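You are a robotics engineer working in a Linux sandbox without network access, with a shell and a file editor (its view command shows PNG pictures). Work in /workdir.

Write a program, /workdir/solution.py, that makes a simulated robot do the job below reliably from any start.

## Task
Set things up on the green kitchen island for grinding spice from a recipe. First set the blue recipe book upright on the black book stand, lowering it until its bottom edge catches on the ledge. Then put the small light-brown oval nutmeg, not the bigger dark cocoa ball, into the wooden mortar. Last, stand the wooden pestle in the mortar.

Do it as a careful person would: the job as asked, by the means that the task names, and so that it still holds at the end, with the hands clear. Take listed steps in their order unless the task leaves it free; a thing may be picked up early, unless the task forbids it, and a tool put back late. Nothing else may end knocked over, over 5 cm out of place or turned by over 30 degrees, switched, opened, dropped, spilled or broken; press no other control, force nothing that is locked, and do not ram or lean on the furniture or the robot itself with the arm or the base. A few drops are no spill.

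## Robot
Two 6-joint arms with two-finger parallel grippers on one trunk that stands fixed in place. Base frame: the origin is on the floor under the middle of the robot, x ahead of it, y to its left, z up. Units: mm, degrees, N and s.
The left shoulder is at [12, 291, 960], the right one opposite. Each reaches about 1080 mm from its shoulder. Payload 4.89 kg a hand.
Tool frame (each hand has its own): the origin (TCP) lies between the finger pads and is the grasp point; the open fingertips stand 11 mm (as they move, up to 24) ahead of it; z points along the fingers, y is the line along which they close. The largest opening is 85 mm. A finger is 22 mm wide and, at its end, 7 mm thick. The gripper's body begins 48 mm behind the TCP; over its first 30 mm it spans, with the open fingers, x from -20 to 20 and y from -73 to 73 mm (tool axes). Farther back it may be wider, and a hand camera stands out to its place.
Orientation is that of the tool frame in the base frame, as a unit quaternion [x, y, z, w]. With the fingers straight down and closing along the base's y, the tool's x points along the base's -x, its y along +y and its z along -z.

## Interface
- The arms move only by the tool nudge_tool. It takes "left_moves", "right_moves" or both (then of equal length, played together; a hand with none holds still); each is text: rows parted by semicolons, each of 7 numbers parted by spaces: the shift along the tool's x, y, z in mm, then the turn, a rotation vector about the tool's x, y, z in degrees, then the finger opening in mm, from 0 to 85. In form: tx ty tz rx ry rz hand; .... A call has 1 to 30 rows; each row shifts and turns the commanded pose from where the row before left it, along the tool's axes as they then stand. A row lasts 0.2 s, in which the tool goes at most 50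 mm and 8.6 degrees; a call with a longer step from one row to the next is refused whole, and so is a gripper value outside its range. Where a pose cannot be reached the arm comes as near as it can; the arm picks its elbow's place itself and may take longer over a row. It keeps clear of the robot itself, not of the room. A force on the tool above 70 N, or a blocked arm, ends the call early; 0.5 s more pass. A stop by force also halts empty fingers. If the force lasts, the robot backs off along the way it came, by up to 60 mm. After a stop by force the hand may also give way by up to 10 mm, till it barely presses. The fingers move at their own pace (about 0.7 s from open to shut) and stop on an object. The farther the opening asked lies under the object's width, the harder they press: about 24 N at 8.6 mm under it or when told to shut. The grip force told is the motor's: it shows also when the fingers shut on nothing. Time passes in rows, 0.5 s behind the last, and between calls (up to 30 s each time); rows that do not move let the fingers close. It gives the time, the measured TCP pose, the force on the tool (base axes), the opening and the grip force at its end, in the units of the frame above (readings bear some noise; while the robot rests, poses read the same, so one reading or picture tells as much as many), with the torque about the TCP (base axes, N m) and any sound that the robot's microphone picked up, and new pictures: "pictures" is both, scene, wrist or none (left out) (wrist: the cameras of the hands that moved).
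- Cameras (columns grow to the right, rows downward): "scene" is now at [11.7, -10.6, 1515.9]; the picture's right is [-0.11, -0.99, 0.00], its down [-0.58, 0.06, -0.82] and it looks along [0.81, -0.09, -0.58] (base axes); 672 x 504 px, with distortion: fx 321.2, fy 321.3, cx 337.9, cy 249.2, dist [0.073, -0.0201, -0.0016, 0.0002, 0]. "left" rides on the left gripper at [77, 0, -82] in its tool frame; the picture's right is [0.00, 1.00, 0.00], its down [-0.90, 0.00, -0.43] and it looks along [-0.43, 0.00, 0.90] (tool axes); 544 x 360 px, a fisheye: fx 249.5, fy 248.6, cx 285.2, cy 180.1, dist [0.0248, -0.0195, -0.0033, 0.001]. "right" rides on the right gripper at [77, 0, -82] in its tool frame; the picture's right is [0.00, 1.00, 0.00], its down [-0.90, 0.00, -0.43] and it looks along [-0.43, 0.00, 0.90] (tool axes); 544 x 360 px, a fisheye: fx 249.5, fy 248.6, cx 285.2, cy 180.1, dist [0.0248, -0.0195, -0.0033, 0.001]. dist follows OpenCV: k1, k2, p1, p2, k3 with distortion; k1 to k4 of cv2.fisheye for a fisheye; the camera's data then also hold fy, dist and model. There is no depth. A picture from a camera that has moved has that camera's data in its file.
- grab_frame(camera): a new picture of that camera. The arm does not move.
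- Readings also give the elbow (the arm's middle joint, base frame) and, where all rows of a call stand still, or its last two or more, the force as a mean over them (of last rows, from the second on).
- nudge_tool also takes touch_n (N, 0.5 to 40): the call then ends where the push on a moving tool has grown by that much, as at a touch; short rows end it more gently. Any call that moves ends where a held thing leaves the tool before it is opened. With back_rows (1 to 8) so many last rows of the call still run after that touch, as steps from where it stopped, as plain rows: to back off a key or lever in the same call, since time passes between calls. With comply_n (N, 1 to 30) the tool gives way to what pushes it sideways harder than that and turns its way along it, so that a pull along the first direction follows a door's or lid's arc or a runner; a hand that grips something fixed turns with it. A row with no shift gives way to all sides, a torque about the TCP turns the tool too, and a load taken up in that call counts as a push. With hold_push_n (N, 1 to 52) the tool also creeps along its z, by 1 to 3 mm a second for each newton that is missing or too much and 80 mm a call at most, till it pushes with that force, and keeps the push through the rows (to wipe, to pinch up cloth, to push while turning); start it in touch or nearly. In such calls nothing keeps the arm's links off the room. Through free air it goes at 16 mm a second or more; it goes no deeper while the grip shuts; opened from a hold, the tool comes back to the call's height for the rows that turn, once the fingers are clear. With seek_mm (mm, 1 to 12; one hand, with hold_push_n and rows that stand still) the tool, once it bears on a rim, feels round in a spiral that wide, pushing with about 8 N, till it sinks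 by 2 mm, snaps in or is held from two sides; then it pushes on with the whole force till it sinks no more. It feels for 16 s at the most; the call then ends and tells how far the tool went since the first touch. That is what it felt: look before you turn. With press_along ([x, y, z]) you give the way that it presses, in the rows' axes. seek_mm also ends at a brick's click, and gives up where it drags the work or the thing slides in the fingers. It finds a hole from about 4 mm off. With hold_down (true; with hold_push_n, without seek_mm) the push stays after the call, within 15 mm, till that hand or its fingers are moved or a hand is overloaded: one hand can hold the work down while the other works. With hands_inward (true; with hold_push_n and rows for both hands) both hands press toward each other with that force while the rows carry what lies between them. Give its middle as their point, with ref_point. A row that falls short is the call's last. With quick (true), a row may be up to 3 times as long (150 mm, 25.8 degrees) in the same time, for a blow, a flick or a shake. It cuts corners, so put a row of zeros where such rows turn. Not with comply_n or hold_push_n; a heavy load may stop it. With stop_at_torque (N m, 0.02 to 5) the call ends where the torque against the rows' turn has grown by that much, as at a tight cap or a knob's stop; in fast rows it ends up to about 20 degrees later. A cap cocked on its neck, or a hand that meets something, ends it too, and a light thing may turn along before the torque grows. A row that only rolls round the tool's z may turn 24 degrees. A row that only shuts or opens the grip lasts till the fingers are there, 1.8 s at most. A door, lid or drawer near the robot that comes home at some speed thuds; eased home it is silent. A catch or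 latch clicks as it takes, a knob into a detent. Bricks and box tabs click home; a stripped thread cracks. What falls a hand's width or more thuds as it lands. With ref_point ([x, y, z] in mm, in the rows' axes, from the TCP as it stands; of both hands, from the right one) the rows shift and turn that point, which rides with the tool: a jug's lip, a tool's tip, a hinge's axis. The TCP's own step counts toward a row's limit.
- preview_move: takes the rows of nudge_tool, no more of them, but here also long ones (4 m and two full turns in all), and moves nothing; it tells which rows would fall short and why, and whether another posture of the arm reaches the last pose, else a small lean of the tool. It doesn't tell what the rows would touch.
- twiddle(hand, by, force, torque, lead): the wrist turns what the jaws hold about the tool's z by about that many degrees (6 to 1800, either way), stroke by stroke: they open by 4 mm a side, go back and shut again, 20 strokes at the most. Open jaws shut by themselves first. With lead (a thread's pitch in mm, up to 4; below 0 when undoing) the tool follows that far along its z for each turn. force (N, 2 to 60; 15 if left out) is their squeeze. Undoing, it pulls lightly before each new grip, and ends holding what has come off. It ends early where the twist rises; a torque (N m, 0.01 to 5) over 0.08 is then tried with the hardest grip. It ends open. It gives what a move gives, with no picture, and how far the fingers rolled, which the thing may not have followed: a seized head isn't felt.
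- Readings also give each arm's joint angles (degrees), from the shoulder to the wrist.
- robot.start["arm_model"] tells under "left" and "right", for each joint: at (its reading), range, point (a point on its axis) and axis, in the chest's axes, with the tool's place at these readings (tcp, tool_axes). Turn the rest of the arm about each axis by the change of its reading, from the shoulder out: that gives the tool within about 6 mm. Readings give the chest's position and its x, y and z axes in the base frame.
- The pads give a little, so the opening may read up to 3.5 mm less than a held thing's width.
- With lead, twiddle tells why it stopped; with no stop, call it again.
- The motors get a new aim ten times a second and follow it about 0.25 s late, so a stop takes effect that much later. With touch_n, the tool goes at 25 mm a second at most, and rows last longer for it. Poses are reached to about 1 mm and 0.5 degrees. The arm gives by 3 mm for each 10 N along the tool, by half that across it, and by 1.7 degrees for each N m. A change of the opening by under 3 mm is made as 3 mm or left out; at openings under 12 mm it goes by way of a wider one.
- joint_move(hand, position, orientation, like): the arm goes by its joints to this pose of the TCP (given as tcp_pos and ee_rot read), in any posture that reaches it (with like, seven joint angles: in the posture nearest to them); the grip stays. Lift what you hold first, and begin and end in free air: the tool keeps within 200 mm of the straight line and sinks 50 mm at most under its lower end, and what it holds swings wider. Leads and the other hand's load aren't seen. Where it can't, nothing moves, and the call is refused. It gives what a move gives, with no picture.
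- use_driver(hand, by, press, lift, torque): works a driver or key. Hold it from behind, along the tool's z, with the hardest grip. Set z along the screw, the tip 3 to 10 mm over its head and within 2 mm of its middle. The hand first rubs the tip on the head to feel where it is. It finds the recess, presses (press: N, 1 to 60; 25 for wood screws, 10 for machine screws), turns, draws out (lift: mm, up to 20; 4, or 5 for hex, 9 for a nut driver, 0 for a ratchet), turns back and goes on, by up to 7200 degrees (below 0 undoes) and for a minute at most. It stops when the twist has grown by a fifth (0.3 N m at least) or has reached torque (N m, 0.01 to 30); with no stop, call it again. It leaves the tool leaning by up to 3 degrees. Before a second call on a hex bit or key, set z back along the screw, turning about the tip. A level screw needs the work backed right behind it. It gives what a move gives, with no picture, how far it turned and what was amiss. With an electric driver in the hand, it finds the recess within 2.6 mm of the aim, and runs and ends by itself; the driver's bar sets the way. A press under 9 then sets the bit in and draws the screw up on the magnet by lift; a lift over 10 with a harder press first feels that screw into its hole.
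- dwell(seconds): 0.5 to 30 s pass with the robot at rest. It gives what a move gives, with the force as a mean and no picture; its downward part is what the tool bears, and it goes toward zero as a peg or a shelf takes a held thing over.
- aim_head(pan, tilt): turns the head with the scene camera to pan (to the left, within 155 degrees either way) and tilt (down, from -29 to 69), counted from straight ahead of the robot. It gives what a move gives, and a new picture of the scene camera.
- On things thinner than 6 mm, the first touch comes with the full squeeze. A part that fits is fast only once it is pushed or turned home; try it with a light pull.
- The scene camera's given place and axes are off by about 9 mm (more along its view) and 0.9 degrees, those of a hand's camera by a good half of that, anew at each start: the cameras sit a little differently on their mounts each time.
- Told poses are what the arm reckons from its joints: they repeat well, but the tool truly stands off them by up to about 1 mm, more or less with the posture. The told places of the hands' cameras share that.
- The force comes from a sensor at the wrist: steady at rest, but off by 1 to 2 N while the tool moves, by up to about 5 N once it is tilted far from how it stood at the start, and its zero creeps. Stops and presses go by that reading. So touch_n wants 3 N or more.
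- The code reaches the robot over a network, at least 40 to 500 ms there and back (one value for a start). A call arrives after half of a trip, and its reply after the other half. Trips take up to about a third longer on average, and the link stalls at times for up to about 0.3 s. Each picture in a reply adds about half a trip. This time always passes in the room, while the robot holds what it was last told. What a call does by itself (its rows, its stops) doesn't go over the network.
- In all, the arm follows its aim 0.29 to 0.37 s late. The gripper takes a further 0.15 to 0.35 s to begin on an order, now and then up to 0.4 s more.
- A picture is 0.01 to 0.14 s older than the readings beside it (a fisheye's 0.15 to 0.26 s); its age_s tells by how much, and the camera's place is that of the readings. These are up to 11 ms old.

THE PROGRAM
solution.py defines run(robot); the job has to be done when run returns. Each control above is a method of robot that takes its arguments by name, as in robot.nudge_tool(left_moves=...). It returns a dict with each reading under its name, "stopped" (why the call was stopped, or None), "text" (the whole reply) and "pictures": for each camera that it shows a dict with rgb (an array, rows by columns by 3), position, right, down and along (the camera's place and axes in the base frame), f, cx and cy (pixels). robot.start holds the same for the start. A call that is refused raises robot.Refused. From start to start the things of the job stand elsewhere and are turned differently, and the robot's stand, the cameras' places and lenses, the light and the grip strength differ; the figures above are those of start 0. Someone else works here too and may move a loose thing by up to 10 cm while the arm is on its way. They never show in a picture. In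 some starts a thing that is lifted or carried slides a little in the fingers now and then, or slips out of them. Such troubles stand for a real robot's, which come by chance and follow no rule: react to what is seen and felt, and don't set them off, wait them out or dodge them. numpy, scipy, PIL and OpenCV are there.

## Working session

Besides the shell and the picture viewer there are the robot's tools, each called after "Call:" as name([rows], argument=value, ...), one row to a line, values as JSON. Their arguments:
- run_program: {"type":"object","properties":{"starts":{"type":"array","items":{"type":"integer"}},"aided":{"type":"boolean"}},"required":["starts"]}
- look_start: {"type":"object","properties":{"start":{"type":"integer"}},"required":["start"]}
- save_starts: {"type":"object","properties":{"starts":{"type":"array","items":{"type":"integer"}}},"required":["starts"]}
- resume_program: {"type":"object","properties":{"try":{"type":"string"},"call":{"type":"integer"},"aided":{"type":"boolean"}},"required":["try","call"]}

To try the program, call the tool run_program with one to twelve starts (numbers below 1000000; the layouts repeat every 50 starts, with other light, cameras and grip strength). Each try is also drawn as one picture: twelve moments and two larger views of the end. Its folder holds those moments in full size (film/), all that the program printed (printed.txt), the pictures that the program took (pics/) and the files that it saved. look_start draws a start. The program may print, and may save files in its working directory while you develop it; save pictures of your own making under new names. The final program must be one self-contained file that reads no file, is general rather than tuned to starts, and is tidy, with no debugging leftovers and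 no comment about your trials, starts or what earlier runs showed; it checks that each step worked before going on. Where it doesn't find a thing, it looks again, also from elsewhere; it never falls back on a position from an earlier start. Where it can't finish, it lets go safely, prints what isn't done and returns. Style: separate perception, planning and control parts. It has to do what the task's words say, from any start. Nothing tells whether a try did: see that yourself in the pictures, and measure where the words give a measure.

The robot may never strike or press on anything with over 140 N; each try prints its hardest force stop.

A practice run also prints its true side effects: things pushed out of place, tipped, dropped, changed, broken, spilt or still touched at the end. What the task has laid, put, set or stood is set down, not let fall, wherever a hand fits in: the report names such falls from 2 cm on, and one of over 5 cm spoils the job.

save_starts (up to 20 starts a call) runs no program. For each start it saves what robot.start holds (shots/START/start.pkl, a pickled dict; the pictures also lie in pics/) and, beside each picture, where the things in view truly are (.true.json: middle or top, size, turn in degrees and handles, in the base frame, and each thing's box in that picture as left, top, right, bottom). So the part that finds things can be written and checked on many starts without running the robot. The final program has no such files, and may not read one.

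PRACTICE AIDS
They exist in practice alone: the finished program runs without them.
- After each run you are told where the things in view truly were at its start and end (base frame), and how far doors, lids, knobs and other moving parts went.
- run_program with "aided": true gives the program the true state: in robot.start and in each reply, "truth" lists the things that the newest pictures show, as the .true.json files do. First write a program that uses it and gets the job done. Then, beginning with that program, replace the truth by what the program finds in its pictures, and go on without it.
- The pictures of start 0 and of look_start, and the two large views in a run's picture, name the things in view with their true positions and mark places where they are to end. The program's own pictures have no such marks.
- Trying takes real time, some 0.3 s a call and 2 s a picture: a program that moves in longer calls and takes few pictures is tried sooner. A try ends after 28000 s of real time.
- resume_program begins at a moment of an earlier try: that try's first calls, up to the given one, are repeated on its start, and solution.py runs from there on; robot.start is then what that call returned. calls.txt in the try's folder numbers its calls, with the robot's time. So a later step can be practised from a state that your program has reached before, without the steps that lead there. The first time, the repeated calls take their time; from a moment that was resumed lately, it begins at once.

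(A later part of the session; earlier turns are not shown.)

View /workdir/view/a.png

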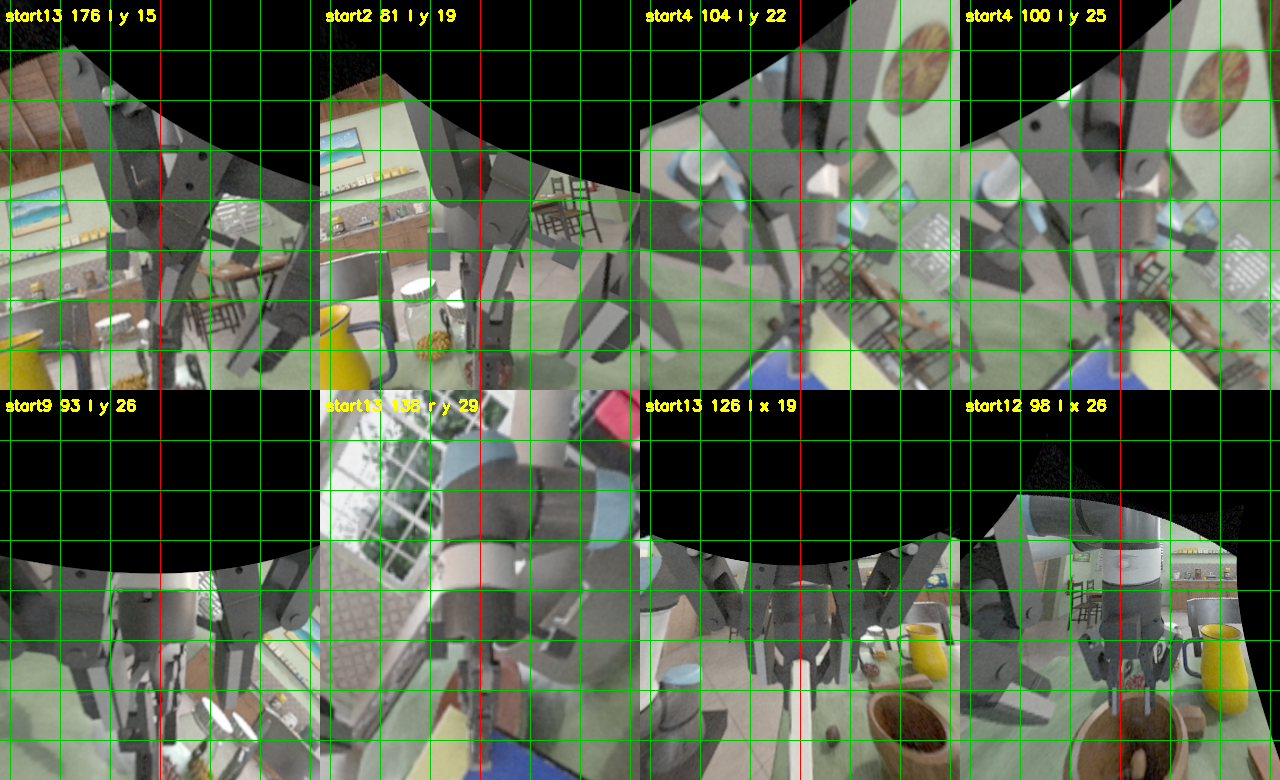

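```bash
cd /workdir; wc -l src/*.py; cat dev/build.sh; cat src/10_geometry.py src/20_robot.py src/30_shapes.py
```

```text
  118 src/10_geometry.py
  109 src/20_robot.py
  160 src/30_shapes.py
  115 src/40_views.py
  168 src/50_fit.py
  237 src/60_world.py
  131 src/70_errands.py
  273 src/80_planner.py
  375 src/90_control.py
 1686 total
#!/bin/bash
# build.sh [dev]
cd /workdir
python - "$1" <<'PY'
import glob,sys
s='\n\n'.join(open(f).read().strip('\n')+'\n' for f in sorted(glob.glob('src/[0-9]*.py')))
s=s.replace('"""\n\n\nimport contextlib','"""\n\nimport contextlib')
if sys.argv[1]=='dev': s+=open('dev/tail.py').read()
open('solution.py','w').write(s)
PY
python -c "import solution" && wc -l solution.py
import contextlib
import itertools
import math
from dataclasses import dataclass
from functools import cache, cached_property

import cv2
import numpy as np
from scipy import ndimage
from scipy.spatial import ConvexHull
from scipy.spatial.distance import cdist
from scipy.spatial.transform import Rotation


class Trouble(Exception):
    """A step did not work out."""


class NoWay(Trouble):
    """No grasp, placement or route was found."""


# =============================================================================
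# Geometry (mm and degrees; a pose is a 4 x 4 matrix, or a stack of them)
# =============================================================================

X, Y, Z = np.eye(3)
TABLE = 940.0


def norm(v):
    return np.linalg.norm(v, axis=-1)


def unit(v):
    v = np.asarray(v, float)
    return v / np.maximum(norm(v), 1e-9)[..., None]


def dot(a, b):
    return np.sum(a * b, axis=-1)


def angle(a, b):
    return np.degrees(np.arccos(np.clip(dot(unit(a), unit(b)), -1, 1)))


def heading(degrees):
    return np.array([math.cos(math.radians(degrees)), math.sin(math.radians(degrees)), 0.0])


def pose(axes=np.eye(3), at=(0, 0, 0)):
    axes, at = np.asarray(axes, float), np.asarray(at, float)
    result = np.zeros(np.broadcast_shapes(axes.shape[:-2], at.shape[:-1]) + (4, 4))
    result[..., :3, :3], result[..., :3, 3], result[..., 3, 3] = axes, at, 1
    return result


def shift(*offset):
    return pose(at=np.hstack(offset))


def turn(axis, degrees, about=(0, 0, 0)):
    axes = Rotation.from_rotvec(unit(axis) * degrees, degrees=True).as_matrix()
    return pose(axes, np.asarray(about, float) - axes @ about)


def frame(z, x, at=(0, 0, 0)):
    """The pose with this z axis whose x axis lies nearest to the given one."""
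    z = unit(z)
    x = unit(x - dot(x, z)[..., None] * z)
    return pose(np.stack(np.broadcast_arrays(x, np.cross(z, x), z), axis=-1), at)


def inverse(placed):
    return np.linalg.inv(placed)


def apply(placed, points):
    """Points of a frame, in the frame's parent."""
    points = np.asarray(points, float)
    origin = placed[..., :3, 3] if points.ndim == 1 else placed[..., None, :3, 3]
    return points @ np.swapaxes(placed[..., :3, :3], -1, -2) + origin


def twist(six):
    """The pose for a shift and a rotation vector."""
    return pose(Rotation.from_rotvec(six[3:], degrees=True).as_matrix(), six[:3])


def difference(a, b):
    """The shift and rotation vector that lead from pose a to pose b, in a's axes."""
    step = inverse(a) @ b
    return np.r_[step[:3, 3], Rotation.from_matrix(step[:3, :3]).as_rotvec(degrees=True)]


def line(a, b, step):
    """Poses on the straight way from a (left out) to b, at most step mm apart."""
    six = difference(a, b)
    count = max(1, math.ceil(max(norm(six[:3]), 6 * norm(six[3:])) / step))
    return np.array([a @ twist(six * i / count) for i in range(1, count + 1)])


def lattice(*axes):
    return np.stack(np.meshgrid(*axes, indexing='ij'), axis=-1).astype(float)


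def balls(centres, radius):
    """Rows of x, y, z and radius."""
    centres = np.asarray(centres, float).reshape(-1, 3)
    return np.c_[centres, np.broadcast_to(radius, len(centres))]


def carried(placed, spheres):
    centres = apply(placed, spheres[:, :3])
    return np.concatenate([centres, np.broadcast_to(spheres[:, 3:], centres[..., :1].shape)], -1)


# =============================================================================
# Model of the robot
# =============================================================================

CAMERA = frame([-0.4322, 0, 0.9018], Y, [77, 0, -82])
OPEN = 85.0
PALM = np.vstack([balls([(0, y, -68) for y in (-17, 0, 17)], 21), balls([(0, 0, z) for z in (-100, -125, -150)], 39),
                  balls([(82, 0, -102), (50, 0, -112)], 25)])
MAST = balls([(-30, 0, z) for z in range(900, 1600, 70)], 90)


def fingertip(gap):
    """How far the fingertips stand ahead of the TCP at this opening."""
    return math.sqrt(57.5 ** 2 - (gap / 2 - 5.5) ** 2) - 33


def gripper_balls(gap):
    """Fingers, palm and camera in the tool frame."""
    half, tip = gap / 2, fingertip(gap)
    swing = math.atan2(37, 44) - math.asin((half - 5.5) / 57.5)
    inner, outer = np.array([half + 7.7, tip - 44.5]), np.array([half + 25.7, tip - 51])
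    knuckle = np.array([30.6, -83.5]) + turn(Z, math.degrees(swing))[:2, :2] @ [31.5, -4.1]

    def link(a, b, count, across, radius):
        return balls([(x, *p) for p in np.linspace(a, b, count) for x in across], radius)

    finger = np.vstack([
        link((half + 3.5, tip - 3.5), (half + 3.5, tip - 34), 5, (-7.5, 0, 7.5), 3.8),
        link((half + 6, tip - 30), inner, 2, (-6, 6), 6),
        link(inner, outer, 3, (-7, 7), 7),
        link(outer, knuckle, 5, (-5, 5), 7.5),
        link(inner, (13.2, -77.5), 5, (-12, 12), 7.5),
        link(knuckle, (30.6, -83.5), 3, (-5, 5), 9)])
    return np.vstack([PALM, finger, finger * [1, -1, 1, 1]])


class Arm:
    """Kinematics of one arm; a posture holds the angles of its six moving joints.

    The links are covered by OWN balls, of which the hand can meet the first UPPER.
    LEVERS tell about how many mm a degree of each joint sweeps.
    """

    LOW = np.array([-165, -90, 7, -60, 14, -172])
    HIGH = np.array([165, 105, 158, 265, 166, 172])
    LINKS = ((1, 2, 8, 55), (2, 3, 3, 64), (3, 4, 10, 44), (4, 5, 4, 46), (5, 6, 3, 46), (6, 7, 3, 42))
    UPPER, OWN = 25, 34
    LEVERS = np.array([12, 12, 9, 5, 5, 3])

    def __init__(self, side):
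        self.side = side
        self.base = np.array([60.0, 420.0 * side, 960.0])

    def _chain(self, postures):
        pan, lift, elbow, pitch, yaw, roll = np.moveaxis(np.radians(postures), -1, 0)[..., None]
        ahead = X * np.cos(pan) - Y * self.side * np.sin(pan)
        inward = -self.side * np.cross(Z, ahead)
        slope = lift + elbow - pitch
        out = ahead * np.cos(slope) - Z * np.sin(slope)
        z = inward * np.cos(yaw) - (ahead * np.sin(slope) + Z * np.cos(slope)) * np.sin(yaw)
        x = -out * np.cos(roll) + self.side * np.cross(z, out) * np.sin(roll)
        steps = [self.base + 0 * z, 138 * inward, 425 * (ahead * np.sin(lift) + Z * np.cos(lift)),
                 -131 * inward, 392 * (ahead * np.sin(lift + elbow) + Z * np.cos(lift + elbow)),
                 127 * inward, 100 * out, 70 * z, 172 * z]
        joints = np.cumsum(steps, axis=0)
        return joints, frame(z, x, joints[-1])

    def travel(self, a, b):
        return norm((a - b) * self.LEVERS)

    def tool(self, postures):
        return self._chain(postures)[1]

    def balls(self, postures, hand):
        """The links, followed by the balls that ride on the tool."""
        joints, tool = self._chain(postures)
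        centres = [np.linspace(joints[a], joints[b], count, axis=-2) for a, b, count, _ in self.LINKS]
        centres += [(joints[b] + 20 * unit(joints[b] - joints[a]))[..., None, :] for a, b in ((5, 4), (4, 5), (7, 6))]
        radii = np.concatenate([[radius] * count for _, _, count, radius in self.LINKS] + [[46] * 3])
        centres = np.concatenate(centres, axis=-2)
        links = np.concatenate([centres, np.broadcast_to(radii[:, None], centres[..., :1].shape)], -1)
        return np.concatenate([links, carried(tool, hand)], axis=-2)

    def solve(self, tools):
        """Postures for tool poses; NaN where a pose is out of reach."""
        x, z = tools[..., :3, 0], tools[..., :3, 2]
        wrist = tools[..., :3, 3] - 242 * z - self.base
        with np.errstate(invalid='ignore'):
            bearing = np.arctan2(wrist[..., 1], wrist[..., 0]) + self.side * np.arcsin(134 / norm(wrist[..., :2]))
            ahead = X * np.cos(bearing)[..., None] + Y * np.sin(bearing)[..., None]
            yaw = np.arccos(np.clip(-self.side * dot(z, np.cross(Z, ahead)), -1, 1))
            slope = np.arctan2(-dot(z, ahead), -z[..., 2])
            out = ahead * np.cos(slope)[..., None] - Z * np.sin(slope)[..., None]
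            far, high = dot(wrist - 100 * out, ahead), (wrist - 100 * out)[..., 2]
            elbow = np.arccos((far ** 2 + high ** 2 - 425 ** 2 - 392 ** 2) / (2 * 425 * 392))
            lift = np.arctan2(far, high) - np.arctan2(392 * np.sin(elbow), 425 + 392 * np.cos(elbow))
            roll = np.arctan2(self.side * dot(z, np.cross(out, x)), -dot(out, x))
            pitch = (lift + elbow - slope + 1.3) % (2 * math.pi) - 1.3
        postures = np.degrees(np.stack([-self.side * bearing, lift, elbow, pitch, yaw, roll], axis=-1))
        inside = np.all((postures >= self.LOW) & (postures <= self.HIGH), axis=-1)
        return np.where(inside[..., None], postures, np.nan)


def looking(eye, target, up):
    """The tool pose whose camera looks from eye at target, with this side up in the picture."""
    along = unit(np.asarray(target, float) - eye)
    return frame(along, np.cross(along, up), eye) @ inverse(CAMERA)


# =============================================================================
# Models of the things
# =============================================================================

class Solid:
    """A convex piece of one colour, with points spread along its edges."""

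    def __init__(self, corners, colour):
        hull = ConvexHull(corners)
        self.colour = colour
        self.planes = np.unique(hull.equations.round(5), axis=0)
        samples = []
        for face, neighbours in enumerate(hull.neighbors):
            for k, other in enumerate(neighbours):
                one, two = hull.equations[[face, other], :3]
                if other > face and one @ two < 0.9999:
                    a, b = corners[np.delete(hull.simplices[face], k)]
                    count = max(1, round(norm(b - a) / 8))
                    samples += [(a + (b - a) * (i + 0.5) / count, unit(b - a), one, two) for i in range(count)]
        self.samples = np.array(samples)

    def beyond(self, point):
        return np.max(self.planes[:, :3] @ point + self.planes[:, 3])

    def depth(self, eye, rays):
        """How far along each ray from the eye the piece begins."""
        closing = rays @ self.planes[:, :3].T + 1e-12
        crossing = -(self.planes[:, :3] @ eye + self.planes[:, 3]) / closing
        enter = np.where(closing < 0, crossing, -np.inf).max(axis=1)
        leave = np.where(closing > 0, crossing, np.inf).min(axis=1)
        return np.where((enter < leave) & (leave > 0), enter, np.inf)


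class Shape:
    """Convex pieces that give a thing's outline; subclasses add distances and a cover of balls."""

    def __init__(self, solids, low, high):
        self.solids = solids
        self.colours = np.array([solid.colour for solid in solids] + [''])
        self.samples = np.vstack([solid.samples for solid in solids])
        self.owners = np.concatenate([[solid.colour] * len(solid.samples) for solid in solids])
        self.middle, self.radius = (low + high) / 2, norm(high - low) / 2

    @cached_property
    def marks(self):
        """Points in the thing and just outside it, each with a colour that speaks for or against it."""
        random = np.random.default_rng(0)
        inner, outer = [], []
        for solid in (solid for solid in self.solids if solid.colour != 'paper'):
            points, _, one, two = np.moveaxis(solid.samples, 1, 0)
            deeper = points + (points.mean(axis=0) - points) * random.uniform(0.1, 0.6, (len(points), 1))
            inner += [(point, solid.colour) for point in deeper]
            outer += [(point, solid.colour) for point in points + 16 * unit(one + two)
                      if min(other.beyond(point) for other in self.solids) > 9]
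        inner, outer = ([group[i] for i in random.permutation(len(group))[:50]] for group in (inner, outer))
        return [(point, colour, weight / len(group))
                for group, own, bare in ((inner, 1, -0.3), (outer, -0.5, 0.5)) for point, colour in group
                for colour, weight in ((colour, own), ('table', bare))]

    def colour_along(self, eye, points):
        depths = np.array([solid.depth(eye, points - eye) for solid in self.solids])
        return self.colours[np.where(np.isfinite(depths).any(axis=0), depths.argmin(axis=0), -1)]

    def outline(self, eye, width):
        """Edge points that part two colours as seen from the eye, their outward ways and inner colours."""
        points, along, one, two = np.moveaxis(self.samples, 1, 0)
        rays = points - eye
        rim = dot(rays, one) * dot(rays, two) < 0
        points, colours = points[rim], self.owners[rim]
        outward = unit(np.cross(along[rim], rays[rim]))
        outward *= np.sign(dot(outward, (one + two)[rim]))[:, None]
        aside = outward * width * norm(rays[rim])[:, None]
        inner, outer = np.split(self.colour_along(eye, np.vstack([points - aside, points + aside / 4])), 2)
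        keep = (inner == colours) & (outer != colours)
        return points[keep], outward[keep], colours[keep]


class Boxes(Shape):
    """A thing made of boxes, each given as (colour, low corner, high corner, pose)."""

    def __init__(self, *boxes, cover=None):
        self.boxes = [(inverse(placed @ shift(np.add(low, high) / 2)), np.subtract(high, low) / 2)
                      for _, low, high, placed in boxes]
        corners = [apply(placed, list(itertools.product(*zip(low, high)))) for _, low, high, placed in boxes]
        super().__init__([Solid(points, box[0]) for points, box in zip(corners, boxes)],
                         np.min(corners, axis=(0, 1)), np.max(corners, axis=(0, 1)))
        self.cover = cover

    def distance(self, points):
        beyond = np.array([abs(apply(back, points)) - half for back, half in self.boxes])
        return (norm(np.maximum(beyond, 0)) + np.minimum(beyond.max(axis=-1), 0)).min(axis=0)


class Turned(Shape):
    """A thing that is round about its z axis; profiles are lists of (z, radius)."""

    MARGIN = 100

    def __init__(self, colour, outside, hollow=(), facets=24, seen=None):
        circle = np.array([heading(360 * i / facets) for i in range(facets)])
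        rings = [circle * radius + Z * z for z, radius in seen or outside]
        self.outside = np.array(outside, float)
        widest = self.outside[:, 1].max()
        super().__init__([Solid(np.vstack(pair), colour) for pair in zip(rings, rings[1:])],
                         np.array([-widest, -widest, outside[0][0]]), np.array([widest, widest, outside[-1][0]]))
        stations = np.linspace(outside[1][0], outside[-2][0], 12)
        self.cover = balls(stations[:, None] * Z, np.interp(stations, *self.outside.T))
        self.first = outside[0][0] - self.MARGIN
        size = np.ptp(np.vstack([self.outside, (0, 0)]), axis=0).astype(int) + 2 * self.MARGIN
        z, radius = np.indices(size) + np.array([self.first, 0])[:, None, None]
        solid = radius <= np.interp(z, *self.outside.T, left=-1, right=-1)
        if hollow:
            solid &= radius > np.interp(z, *np.transpose(hollow), left=-1)
        self.field = ndimage.distance_transform_edt(~solid) - ndimage.distance_transform_edt(solid) + solid

    def distance(self, points):
        index = np.stack([points[..., 2] - self.first, norm(points[..., :2])])
        return ndimage.map_coordinates(self.field, index, order=1, mode='nearest')


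BOOK_HALF = np.array([80.0, 8.0, 115.0])
BOOK = Boxes(('blue', (-80, -8, -115), (80, -7.6, 69), pose()),
             ('band', (-80, -8, 69), (80, -7.6, 115), pose()),
             ('blue', (-80, 7.6, -115), (80, 8, 115), pose()),
             ('paper', (-80, -7.6, -115), (80, 7.6, 115), pose()),
             cover=balls(lattice(np.linspace(-73, 73, 7), [0], np.linspace(-108, 108, 10)), 8))

LEDGE_TOP, LIP_FACE = 8.0, -55.0
STAND = Boxes(('black', (-90, -60, 0), (90, 60, LEDGE_TOP), pose()),
              ('black', (-90, -60, 0), (90, LIP_FACE, 24), pose()),
              ('black', (-85, 0, 0), (85, 4, 202), shift(0, -12.2, LEDGE_TOP) @ turn(X, -18)))

MORTAR_FLOOR, MORTAR_RIM = 35.0, 105.0
MORTAR = Turned('wood', [(0, 59), (8, 61), (18, 60), (28, 46), (36, 46), (48, 59), (62, 66), (78, 71), (MORTAR_RIM, 72)],
                hollow=[(32, 38), (48, 47), (70, 56), (MORTAR_RIM, 59)])

PESTLE = Turned('wood', [(-100, 14), (-90, 22), (-48, 20), (3, 13.6), (68, 12.6), (91, 17), (100, 6)], facets=12)

NUTMEG = Turned('tan', [(-14.5, 2), (-12, 6), (-7, 9), (0, 10.3), (7, 9), (12, 6), (14.5, 2)], facets=12)

# The pot is known by its dark opening; a collar stands for its handles, whichever way they point.
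POT = Turned('black', [(0, 110), (20, 126), (121, 128), (122, 176), (150, 176), (151, 130), (160, 130)],
             hollow=[(4, 105), (20, 120), (160, 124)], facets=48, seen=[(159, 124.5), (160, 125)])


def on_ledge(lean, skew=0, aside=0, inset=0):
    """The book's pose in the stand's frame, with its bottom edge on the ledge, so far behind the lip."""
    inset += BOOK_HALF[0] * math.sin(math.radians(abs(skew))) + 2 * BOOK_HALF[1] * math.cos(math.radians(lean))
    return (shift(aside, LIP_FACE + inset, LEDGE_TOP) @ turn(Z, skew) @ turn(X, -lean)
            @ shift(0, -BOOK_HALF[1], BOOK_HALF[2]))


def on_floor(bearing, radius, tilt=0, spin=0):
    """The nutmeg's pose in the mortar's frame, lying off the floor's middle."""
    return turn(Z, bearing) @ shift(radius, 0, MORTAR_FLOOR + 16) @ turn(Y, -tilt) @ turn(Z, spin) @ frame(X, Z)


def on_foot(bearing, radius, lean=0):
    """The pestle's pose in the mortar's frame, standing off the floor's middle and leaning outward."""
    return turn(Z, bearing) @ shift(radius, 0, MORTAR_FLOOR) @ turn(Y, lean) @ shift(0, 0, 100 + lean / 5)
```

```bash
cd /workdir; cat src/40_views.py src/50_fit.py
```

```text
# =============================================================================
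# Perception: pictures
# =============================================================================

def ramp(value, zero, one):
    return np.clip((value - zero) / (one - zero), 0, 1)


def pick(image, pixels):
    """Interpolated values of an image at pixels; zero outside it."""
    flat = pixels.reshape(-1, 2).astype(np.float32)
    rows = np.pad(flat, ((0, -len(flat) % 256 + 256), (0, 0))).reshape(-1, 256, 2)
    values = cv2.remap(image, rows, None, cv2.INTER_LINEAR).reshape((-1,) + image.shape[2:])
    return values[:len(flat)].reshape(pixels.shape[:-1] + image.shape[2:])


class Camera:
    """What belongs to one camera: its lens, the error of its mount and the table's colour in it."""

    def __init__(self, picture):
        self.fisheye = picture['model'] == 'fisheye'
        self.focal = np.array([picture['f'], picture['fy']])
        self.centre = np.array([picture['cx'], picture['cy']])
        self.distortion = np.array(picture['dist'])
        self.correction = pose()
        self.table_colour = None

    def project(self, points):
        k, depth = self.distortion, points[..., 2]
        if self.fisheye:
            radius = norm(points[..., :2]) + 1e-9
            slant = np.minimum(np.arctan2(radius, depth), 1.5)
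            bent = slant * np.polyval([*k[3::-1], 1], slant ** 2)
            return points[..., :2] * (bent / radius)[..., None] * self.focal + self.centre
        x, y = np.clip(np.moveaxis(points[..., :2], -1, 0) / np.maximum(depth, 1e-3), -1.5, 1.5)
        r2 = x * x + y * y
        gain = 1 + r2 * (k[0] + r2 * (k[1] + r2 * k[4]))
        bent = [x * gain + 2 * k[2] * x * y + k[3] * (r2 + 2 * x * x),
                y * gain + 2 * k[3] * x * y + k[2] * (r2 + 2 * y * y)]
        return np.stack(bent, axis=-1) * self.focal + self.centre


class View:
    """One picture, with the robot's body as it stood when the picture was taken."""

    def __init__(self, picture, camera, body):
        self.camera, self.body = camera, body
        self.rgb = picture['rgb'].astype(np.float32)
        self.told = frame(picture['along'], np.array(picture['right'], float), picture['position'])
        self.smooth = cv2.GaussianBlur(np.sqrt(self.rgb), (0, 0), 0.7)
        logs = np.log(cv2.GaussianBlur(self.rgb, (0, 0), 0.9) + 8)
        self.tints = np.dstack([logs[..., 0] - logs[..., 1], logs[..., 2] - logs[..., 1], logs[..., 1]])
        self.inside = np.zeros(self.rgb.shape[:2], np.float32)
        self.inside[3:-3, 3:-3] = 1
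        if camera.fisheye:
            self.inside *= norm(lattice(*map(range, self.inside.shape)) - camera.centre[::-1]) < 262

    @property
    def placed(self):
        return self.told @ self.camera.correction

    @property
    def eye(self):
        return self.placed[:3, 3]

    def project(self, points):
        return self.camera.project(apply(inverse(self.placed), points))

    @cached_property
    def colours(self):
        """For each pixel, from 0 to 1, how well it shows each colour."""
        red, blue, light = np.moveaxis(self.tints - self.camera.table_colour, -1, 0)
        shade = ramp(light, -0.3, -1.3)
        table = ramp(np.hypot(red - 0.03 * shade, blue - 0.05 * shade), 0.12, 0.07) * ramp(light, -1.6, -1.2)
        wood = ramp(red, 0.17, 0.33) * ramp(blue, 0.4, 0.25) * ramp(blue, -0.6, -0.4)
        dull = ramp(red, 0.48, 0.33) * ramp(blue, 0.55, 0.4)
        grey = dull * (1 - table) * ramp(blue, -0.1, 0)
        return {'table': table,
                'wood': wood,
                'tan': wood * ramp(blue, 0.12, 0.04) * ramp(blue, -0.35, -0.2),
                'blue': ramp(blue - red, 0.3, 0.5),
                'band': ramp(blue, -0.08, -0.17) * ramp(red, 0.3, 0.2),
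                'paper': grey * ramp(light, -0.2, 0.3),
                'black': dull * (1 - 0.6 * table) * ramp(light, -0.1, -0.7)}

    @cached_property
    def nearness(self):
        """For each pixel, one over the distance to the robot's own body; zero where that is not in view."""
        near = np.zeros_like(self.inside)
        circle = np.array([heading(a) for a in range(0, 360, 45)])
        for *centre, radius in sorted(carried(inverse(self.placed), self.body), key=lambda ball: ball[3] - norm(ball[:3])):
            if centre[2] > radius:
                ring = apply(frame(centre, X + Y, centre), circle * (radius + 2))
                cv2.fillConvexPoly(near, self.camera.project(ring).round().astype(np.int32), 1 / (norm(centre) - radius))
        return near

    @cached_property
    def uncovered(self):
        return self.inside * (self.nearness == 0)

    def shows(self, points):
        """Which of the points lie in the picture and are not behind the robot's body."""
        pixels = self.project(points)
        return (pick(self.inside, pixels) > 0.99) & (pick(self.nearness, pixels) * (norm(points - self.eye) + 10) < 1)


def learn_table_colour(views):
    spots = lattice(range(450, 1000, 15), range(-500, 500, 15), [TABLE]).reshape(-1, 3)
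    tints = np.vstack([pick(view.tints, view.project(spots)) for view in views])
    green = (tints[:, 0] < 0.1) & (tints[:, 1] < -0.1) & (tints[:, 2] > 3.3)
    if green.sum() < 100:
        raise Trouble('the green table top is not in view')
    views[0].camera.table_colour = np.median(tints[green], axis=0)


# =============================================================================
# Perception: fitting models to pictures
# =============================================================================

REACHES = (16, 12, 8, 4, 2.5, 2.5)


@dataclass
class Sighting:
    """A fitted pose, the share of its visible outline that the pictures bear out, and that outline's size."""
    placed: np.ndarray
    support: float
    seen: int

    @property
    def rating(self):
        return self.support * self.seen / (self.seen + 20)


def trace(view, points, outward, inner, reach, finest=0.9):
    """Looks for the edge next to each outline point.

    inner(pixels) tells how well pixels show the inner colour. Gives the normals of the planes through
    the eye and each edge, scaled to pixels, the edges' offsets and how clear they are. A pixel
    counts as no smaller than finest mm, as the models are no truer than that.
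    """
    scale = np.maximum(norm(points - view.eye) / view.camera.focal[0], finest)
    offsets = np.arange(-reach - 3.5, reach + 3.6, 0.5)
    pixels = view.project(points[:, None] + outward[:, None] * (scale[:, None] * offsets)[..., None])
    colour = pick(view.smooth, pixels)
    step = (colour[:, 4:] - colour[:, :-4])[:, 4:-4]
    strength = np.sqrt(dot(step, step) + 6 * (step[..., 0] - step[..., 1]) ** 2)
    match = ndimage.uniform_filter1d(inner(pixels), 5, axis=1)
    contrast = (match[:, :-8] - match[:, 8:])[:, 2:-2]
    offsets = offsets[6:-6]
    merit = strength * np.clip(contrast, 0.05, 0.5) * (1 - 0.4 * (offsets / reach) ** 2)
    rows, best = np.arange(len(points)), merit.argmax(axis=1).clip(1, len(offsets) - 2)
    before, peak, after = (strength[rows, best + i] for i in (-1, 0, 1))
    found = offsets[best] + 0.25 * np.clip((after - before) / np.maximum(2 * peak - before - after, 1e-3), -2, 2)
    clear = ramp(peak, 0.4, 1.2) * (0.2 + 0.8 * ramp(contrast[rows, best], 0, 0.4)) * (abs(found) < reach)
    rays = unit(points + outward * (scale * found)[:, None] - view.eye)
    return (outward - rays * dot(outward, rays)[:, None]) / scale[:, None], found, clear


def solve_pose(guess, spread, measure, reaches):
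    """The pose that best lays an outline on its edges, within the given spread about the guess.

    measure(pose, reach) gives the outline points and what trace() gives for them.
    """
    six, spread = np.zeros(6), np.maximum(spread, 1e-3)
    for reach in reaches:
        placed = guess @ twist(six)
        points, normals, found, clear = measure(placed, reach)
        if len(points) < 6:
            return Sighting(guess, 0.0, len(points))
        normals = normals @ placed[:3, :3]
        slopes = np.c_[normals, np.radians(np.cross(apply(inverse(placed), points), normals))]
        change = np.zeros(6)
        for tolerance in np.geomspace(reach, 0.25 * reach, 5):
            weights = clear / (1 + ((found - slopes @ change) / tolerance) ** 2) / 4
            change = np.linalg.solve(slopes.T * weights @ slopes + np.diag(spread ** -2),
                                     slopes.T * weights @ found - six / spread ** 2)
        six += change
    support = np.mean(clear * ramp(abs(found - slopes @ change), 2, 1))
    return Sighting(guess @ twist(six), float(support), len(points))


def hidden(points, eyes, things, way=1):
    """Which of the points one of the things hides from each eye; with way -1, which have one behind them."""
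    rays = (eyes[..., None, :] - points)[..., None, :]
    steps = np.arange(10, min(norm(rays).max(initial=0), 600) + 1, 7)
    sight = points[:, None] + way * unit(rays) * np.minimum(steps, norm(rays))[..., None]
    result = np.zeros(rays.shape[:-2], bool)
    for thing in things:
        result |= thing.distance(sight, 4).min(axis=-1, initial=4) < 3
    return result


def visible_outline(shape, placed, view, others):
    """The outline points that are not too near, not hidden and not lost against a thing of the same colour."""
    points, outward, colours = shape.outline(apply(inverse(placed), view.eye), 2 / view.camera.focal[0])
    points, outward = apply(placed, points), outward @ placed[:3, :3].T
    keep = view.shows(points) & (norm(points - view.eye) > 85)
    keep[keep] = ~hidden(points[keep], view.eye, others)
    alike = [other for other in others if other.shape.colours[0] == shape.colours[0]]
    keep[keep] = ~hidden(points[keep], view.eye, alike, -1)
    return points[keep], outward[keep], colours[keep]


def colour_match(view, colours, pixels):
    match = np.zeros(pixels.shape[:-1])
    for name in set(colours):
        match[colours == name] = pick(view.colours[name], pixels[colours == name])
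    return match


def align(shape, guess, spread, views, others, reaches, axes):
    """Refines a guessed pose on the edges in the pictures; spread counts along and about the given axes."""
    offset = inverse(axes) @ guess

    def measure(placed, reach):
        parts = []
        for view in views:
            points, outward, colours = visible_outline(shape, placed @ offset, view, others)
            parts.append((points, *trace(view, points, outward, lambda at: colour_match(view, colours, at), reach)))
        return [np.concatenate(column) for column in zip(*parts)]

    sighting = solve_pose(axes, spread, measure, reaches)
    sighting.placed = sighting.placed @ offset
    return sighting


def speckled_side(mortar, view, others):
    """Points from the middle of the mortar's floor to where peppercorns lie; the longer, the surer."""
    spots = lattice(range(-44, 45), range(-44, 45), [MORTAR_FLOOR + 2])[:, :, 0]
    points, floor = apply(mortar.placed, spots), norm(spots[..., :2]) < 33
    shown = floor & view.shows(points)
    shown[shown] = ~hidden(points[shown], view.eye, [mortar, *others])
    if shown.sum() < 0.6 * floor.sum():
        return np.zeros(3)
    pits = cv2.morphologyEx(pick(view.tints, view.project(points))[..., 2], cv2.MORPH_BLACKHAT,
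                            cv2.getStructuringElement(cv2.MORPH_ELLIPSE, (9, 9)))[shown]
    pits = np.minimum(pits / (pits.mean() + 1e-3), 3)
    return (pits - pits.mean()) @ spots[shown] / floor.sum() * (300 / norm(view.eye - mortar.centre)) ** 4


MOUNT_SPREAD = np.array([16, 16, 32, 0.9, 0.9, 0.9])
FINGER_EDGES = (
    ((10.77, 47.67, 6.54), (10.77, 44.42, 6.54), 4), ((8.77, 42.92, 10.53), (-8.77, 42.92, 10.53), 8),
    ((-10.77, 42.52, 5), (-10.77, 42.52, -24), 12), ((10.77, 49.17, -2), (10.77, 49.17, 6), 4),
    ((12.05, 70.53, -66), (12.05, 72.99, -47), 12), ((16.94, 27.86, -52), (16.94, 19.3, -62), 10),
    ((16.94, 33.16, -64), (16.94, 39.11, -57), 5), ((7.59, 68, -35), (7.59, 63, -33.72), 3),
    ((9.98, 15, -49.46), (9.98, 9, -49.46), 5))


def calibrate(views, tool):
    """Finds how a hand camera truly sits, from the edges of its open fingers in the mean of its pictures.

    tool is the hand's pose in the last of the views.
    """
    camera, mount = views[-1].camera, inverse(tool) @ views[-1].told
    camera.correction = pose()
    mean = View({'rgb': np.mean([view.rgb for view in views], axis=0), 'position': (0, 0, 0), 'along': Z, 'right': X},
                camera, None)
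    points, outward = [], []
    for (a, b, count), side in itertools.product(FINGER_EDGES, (1, -1)):
        a, b = apply(inverse(mount), np.array([a, b]) * [1, side, 1])
        points += [a + (b - a) * (i + 0.5) / count for i in range(count)]
        outward += [side * unit(np.cross(a, b))] * count
    points, outward = np.array(points), np.array(outward)
    dark = ramp(mean.tints[..., 2], np.median(mean.tints[..., 2]), 3.0)

    shifts = lattice(*(np.arange(-limit, limit + 1, step) for limit, step in ((15, 1), (15, 1), (26, 2)))).reshape(-1, 3)
    inner, outer = (camera.project((points + outward * aside)[::2] + shifts[:, None]) for aside in (-0.9, 0.9))
    contrast = np.clip(pick(dark, inner) - pick(dark, outer), -0.1, 0.25) * (pick(dark, inner) > 0.2)
    inside = pick(mean.inside, inner) * pick(mean.inside, outer)
    guess = shift(shifts[np.sum(inside * (contrast - 0.05), axis=1).argmax()])

    def measure(placed, reach):
        at = apply(placed, points)
        keep = pick(mean.inside, camera.project(at)) > 0.99
        return at[keep], *trace(mean, at[keep], outward[keep], lambda pixels: 3 * pick(dark, pixels), reach, 0)

    sighting = solve_pose(guess, MOUNT_SPREAD, measure, (4, 3, 2, 2))
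    camera.correction = inverse(sighting.placed)
    return sighting.support
```

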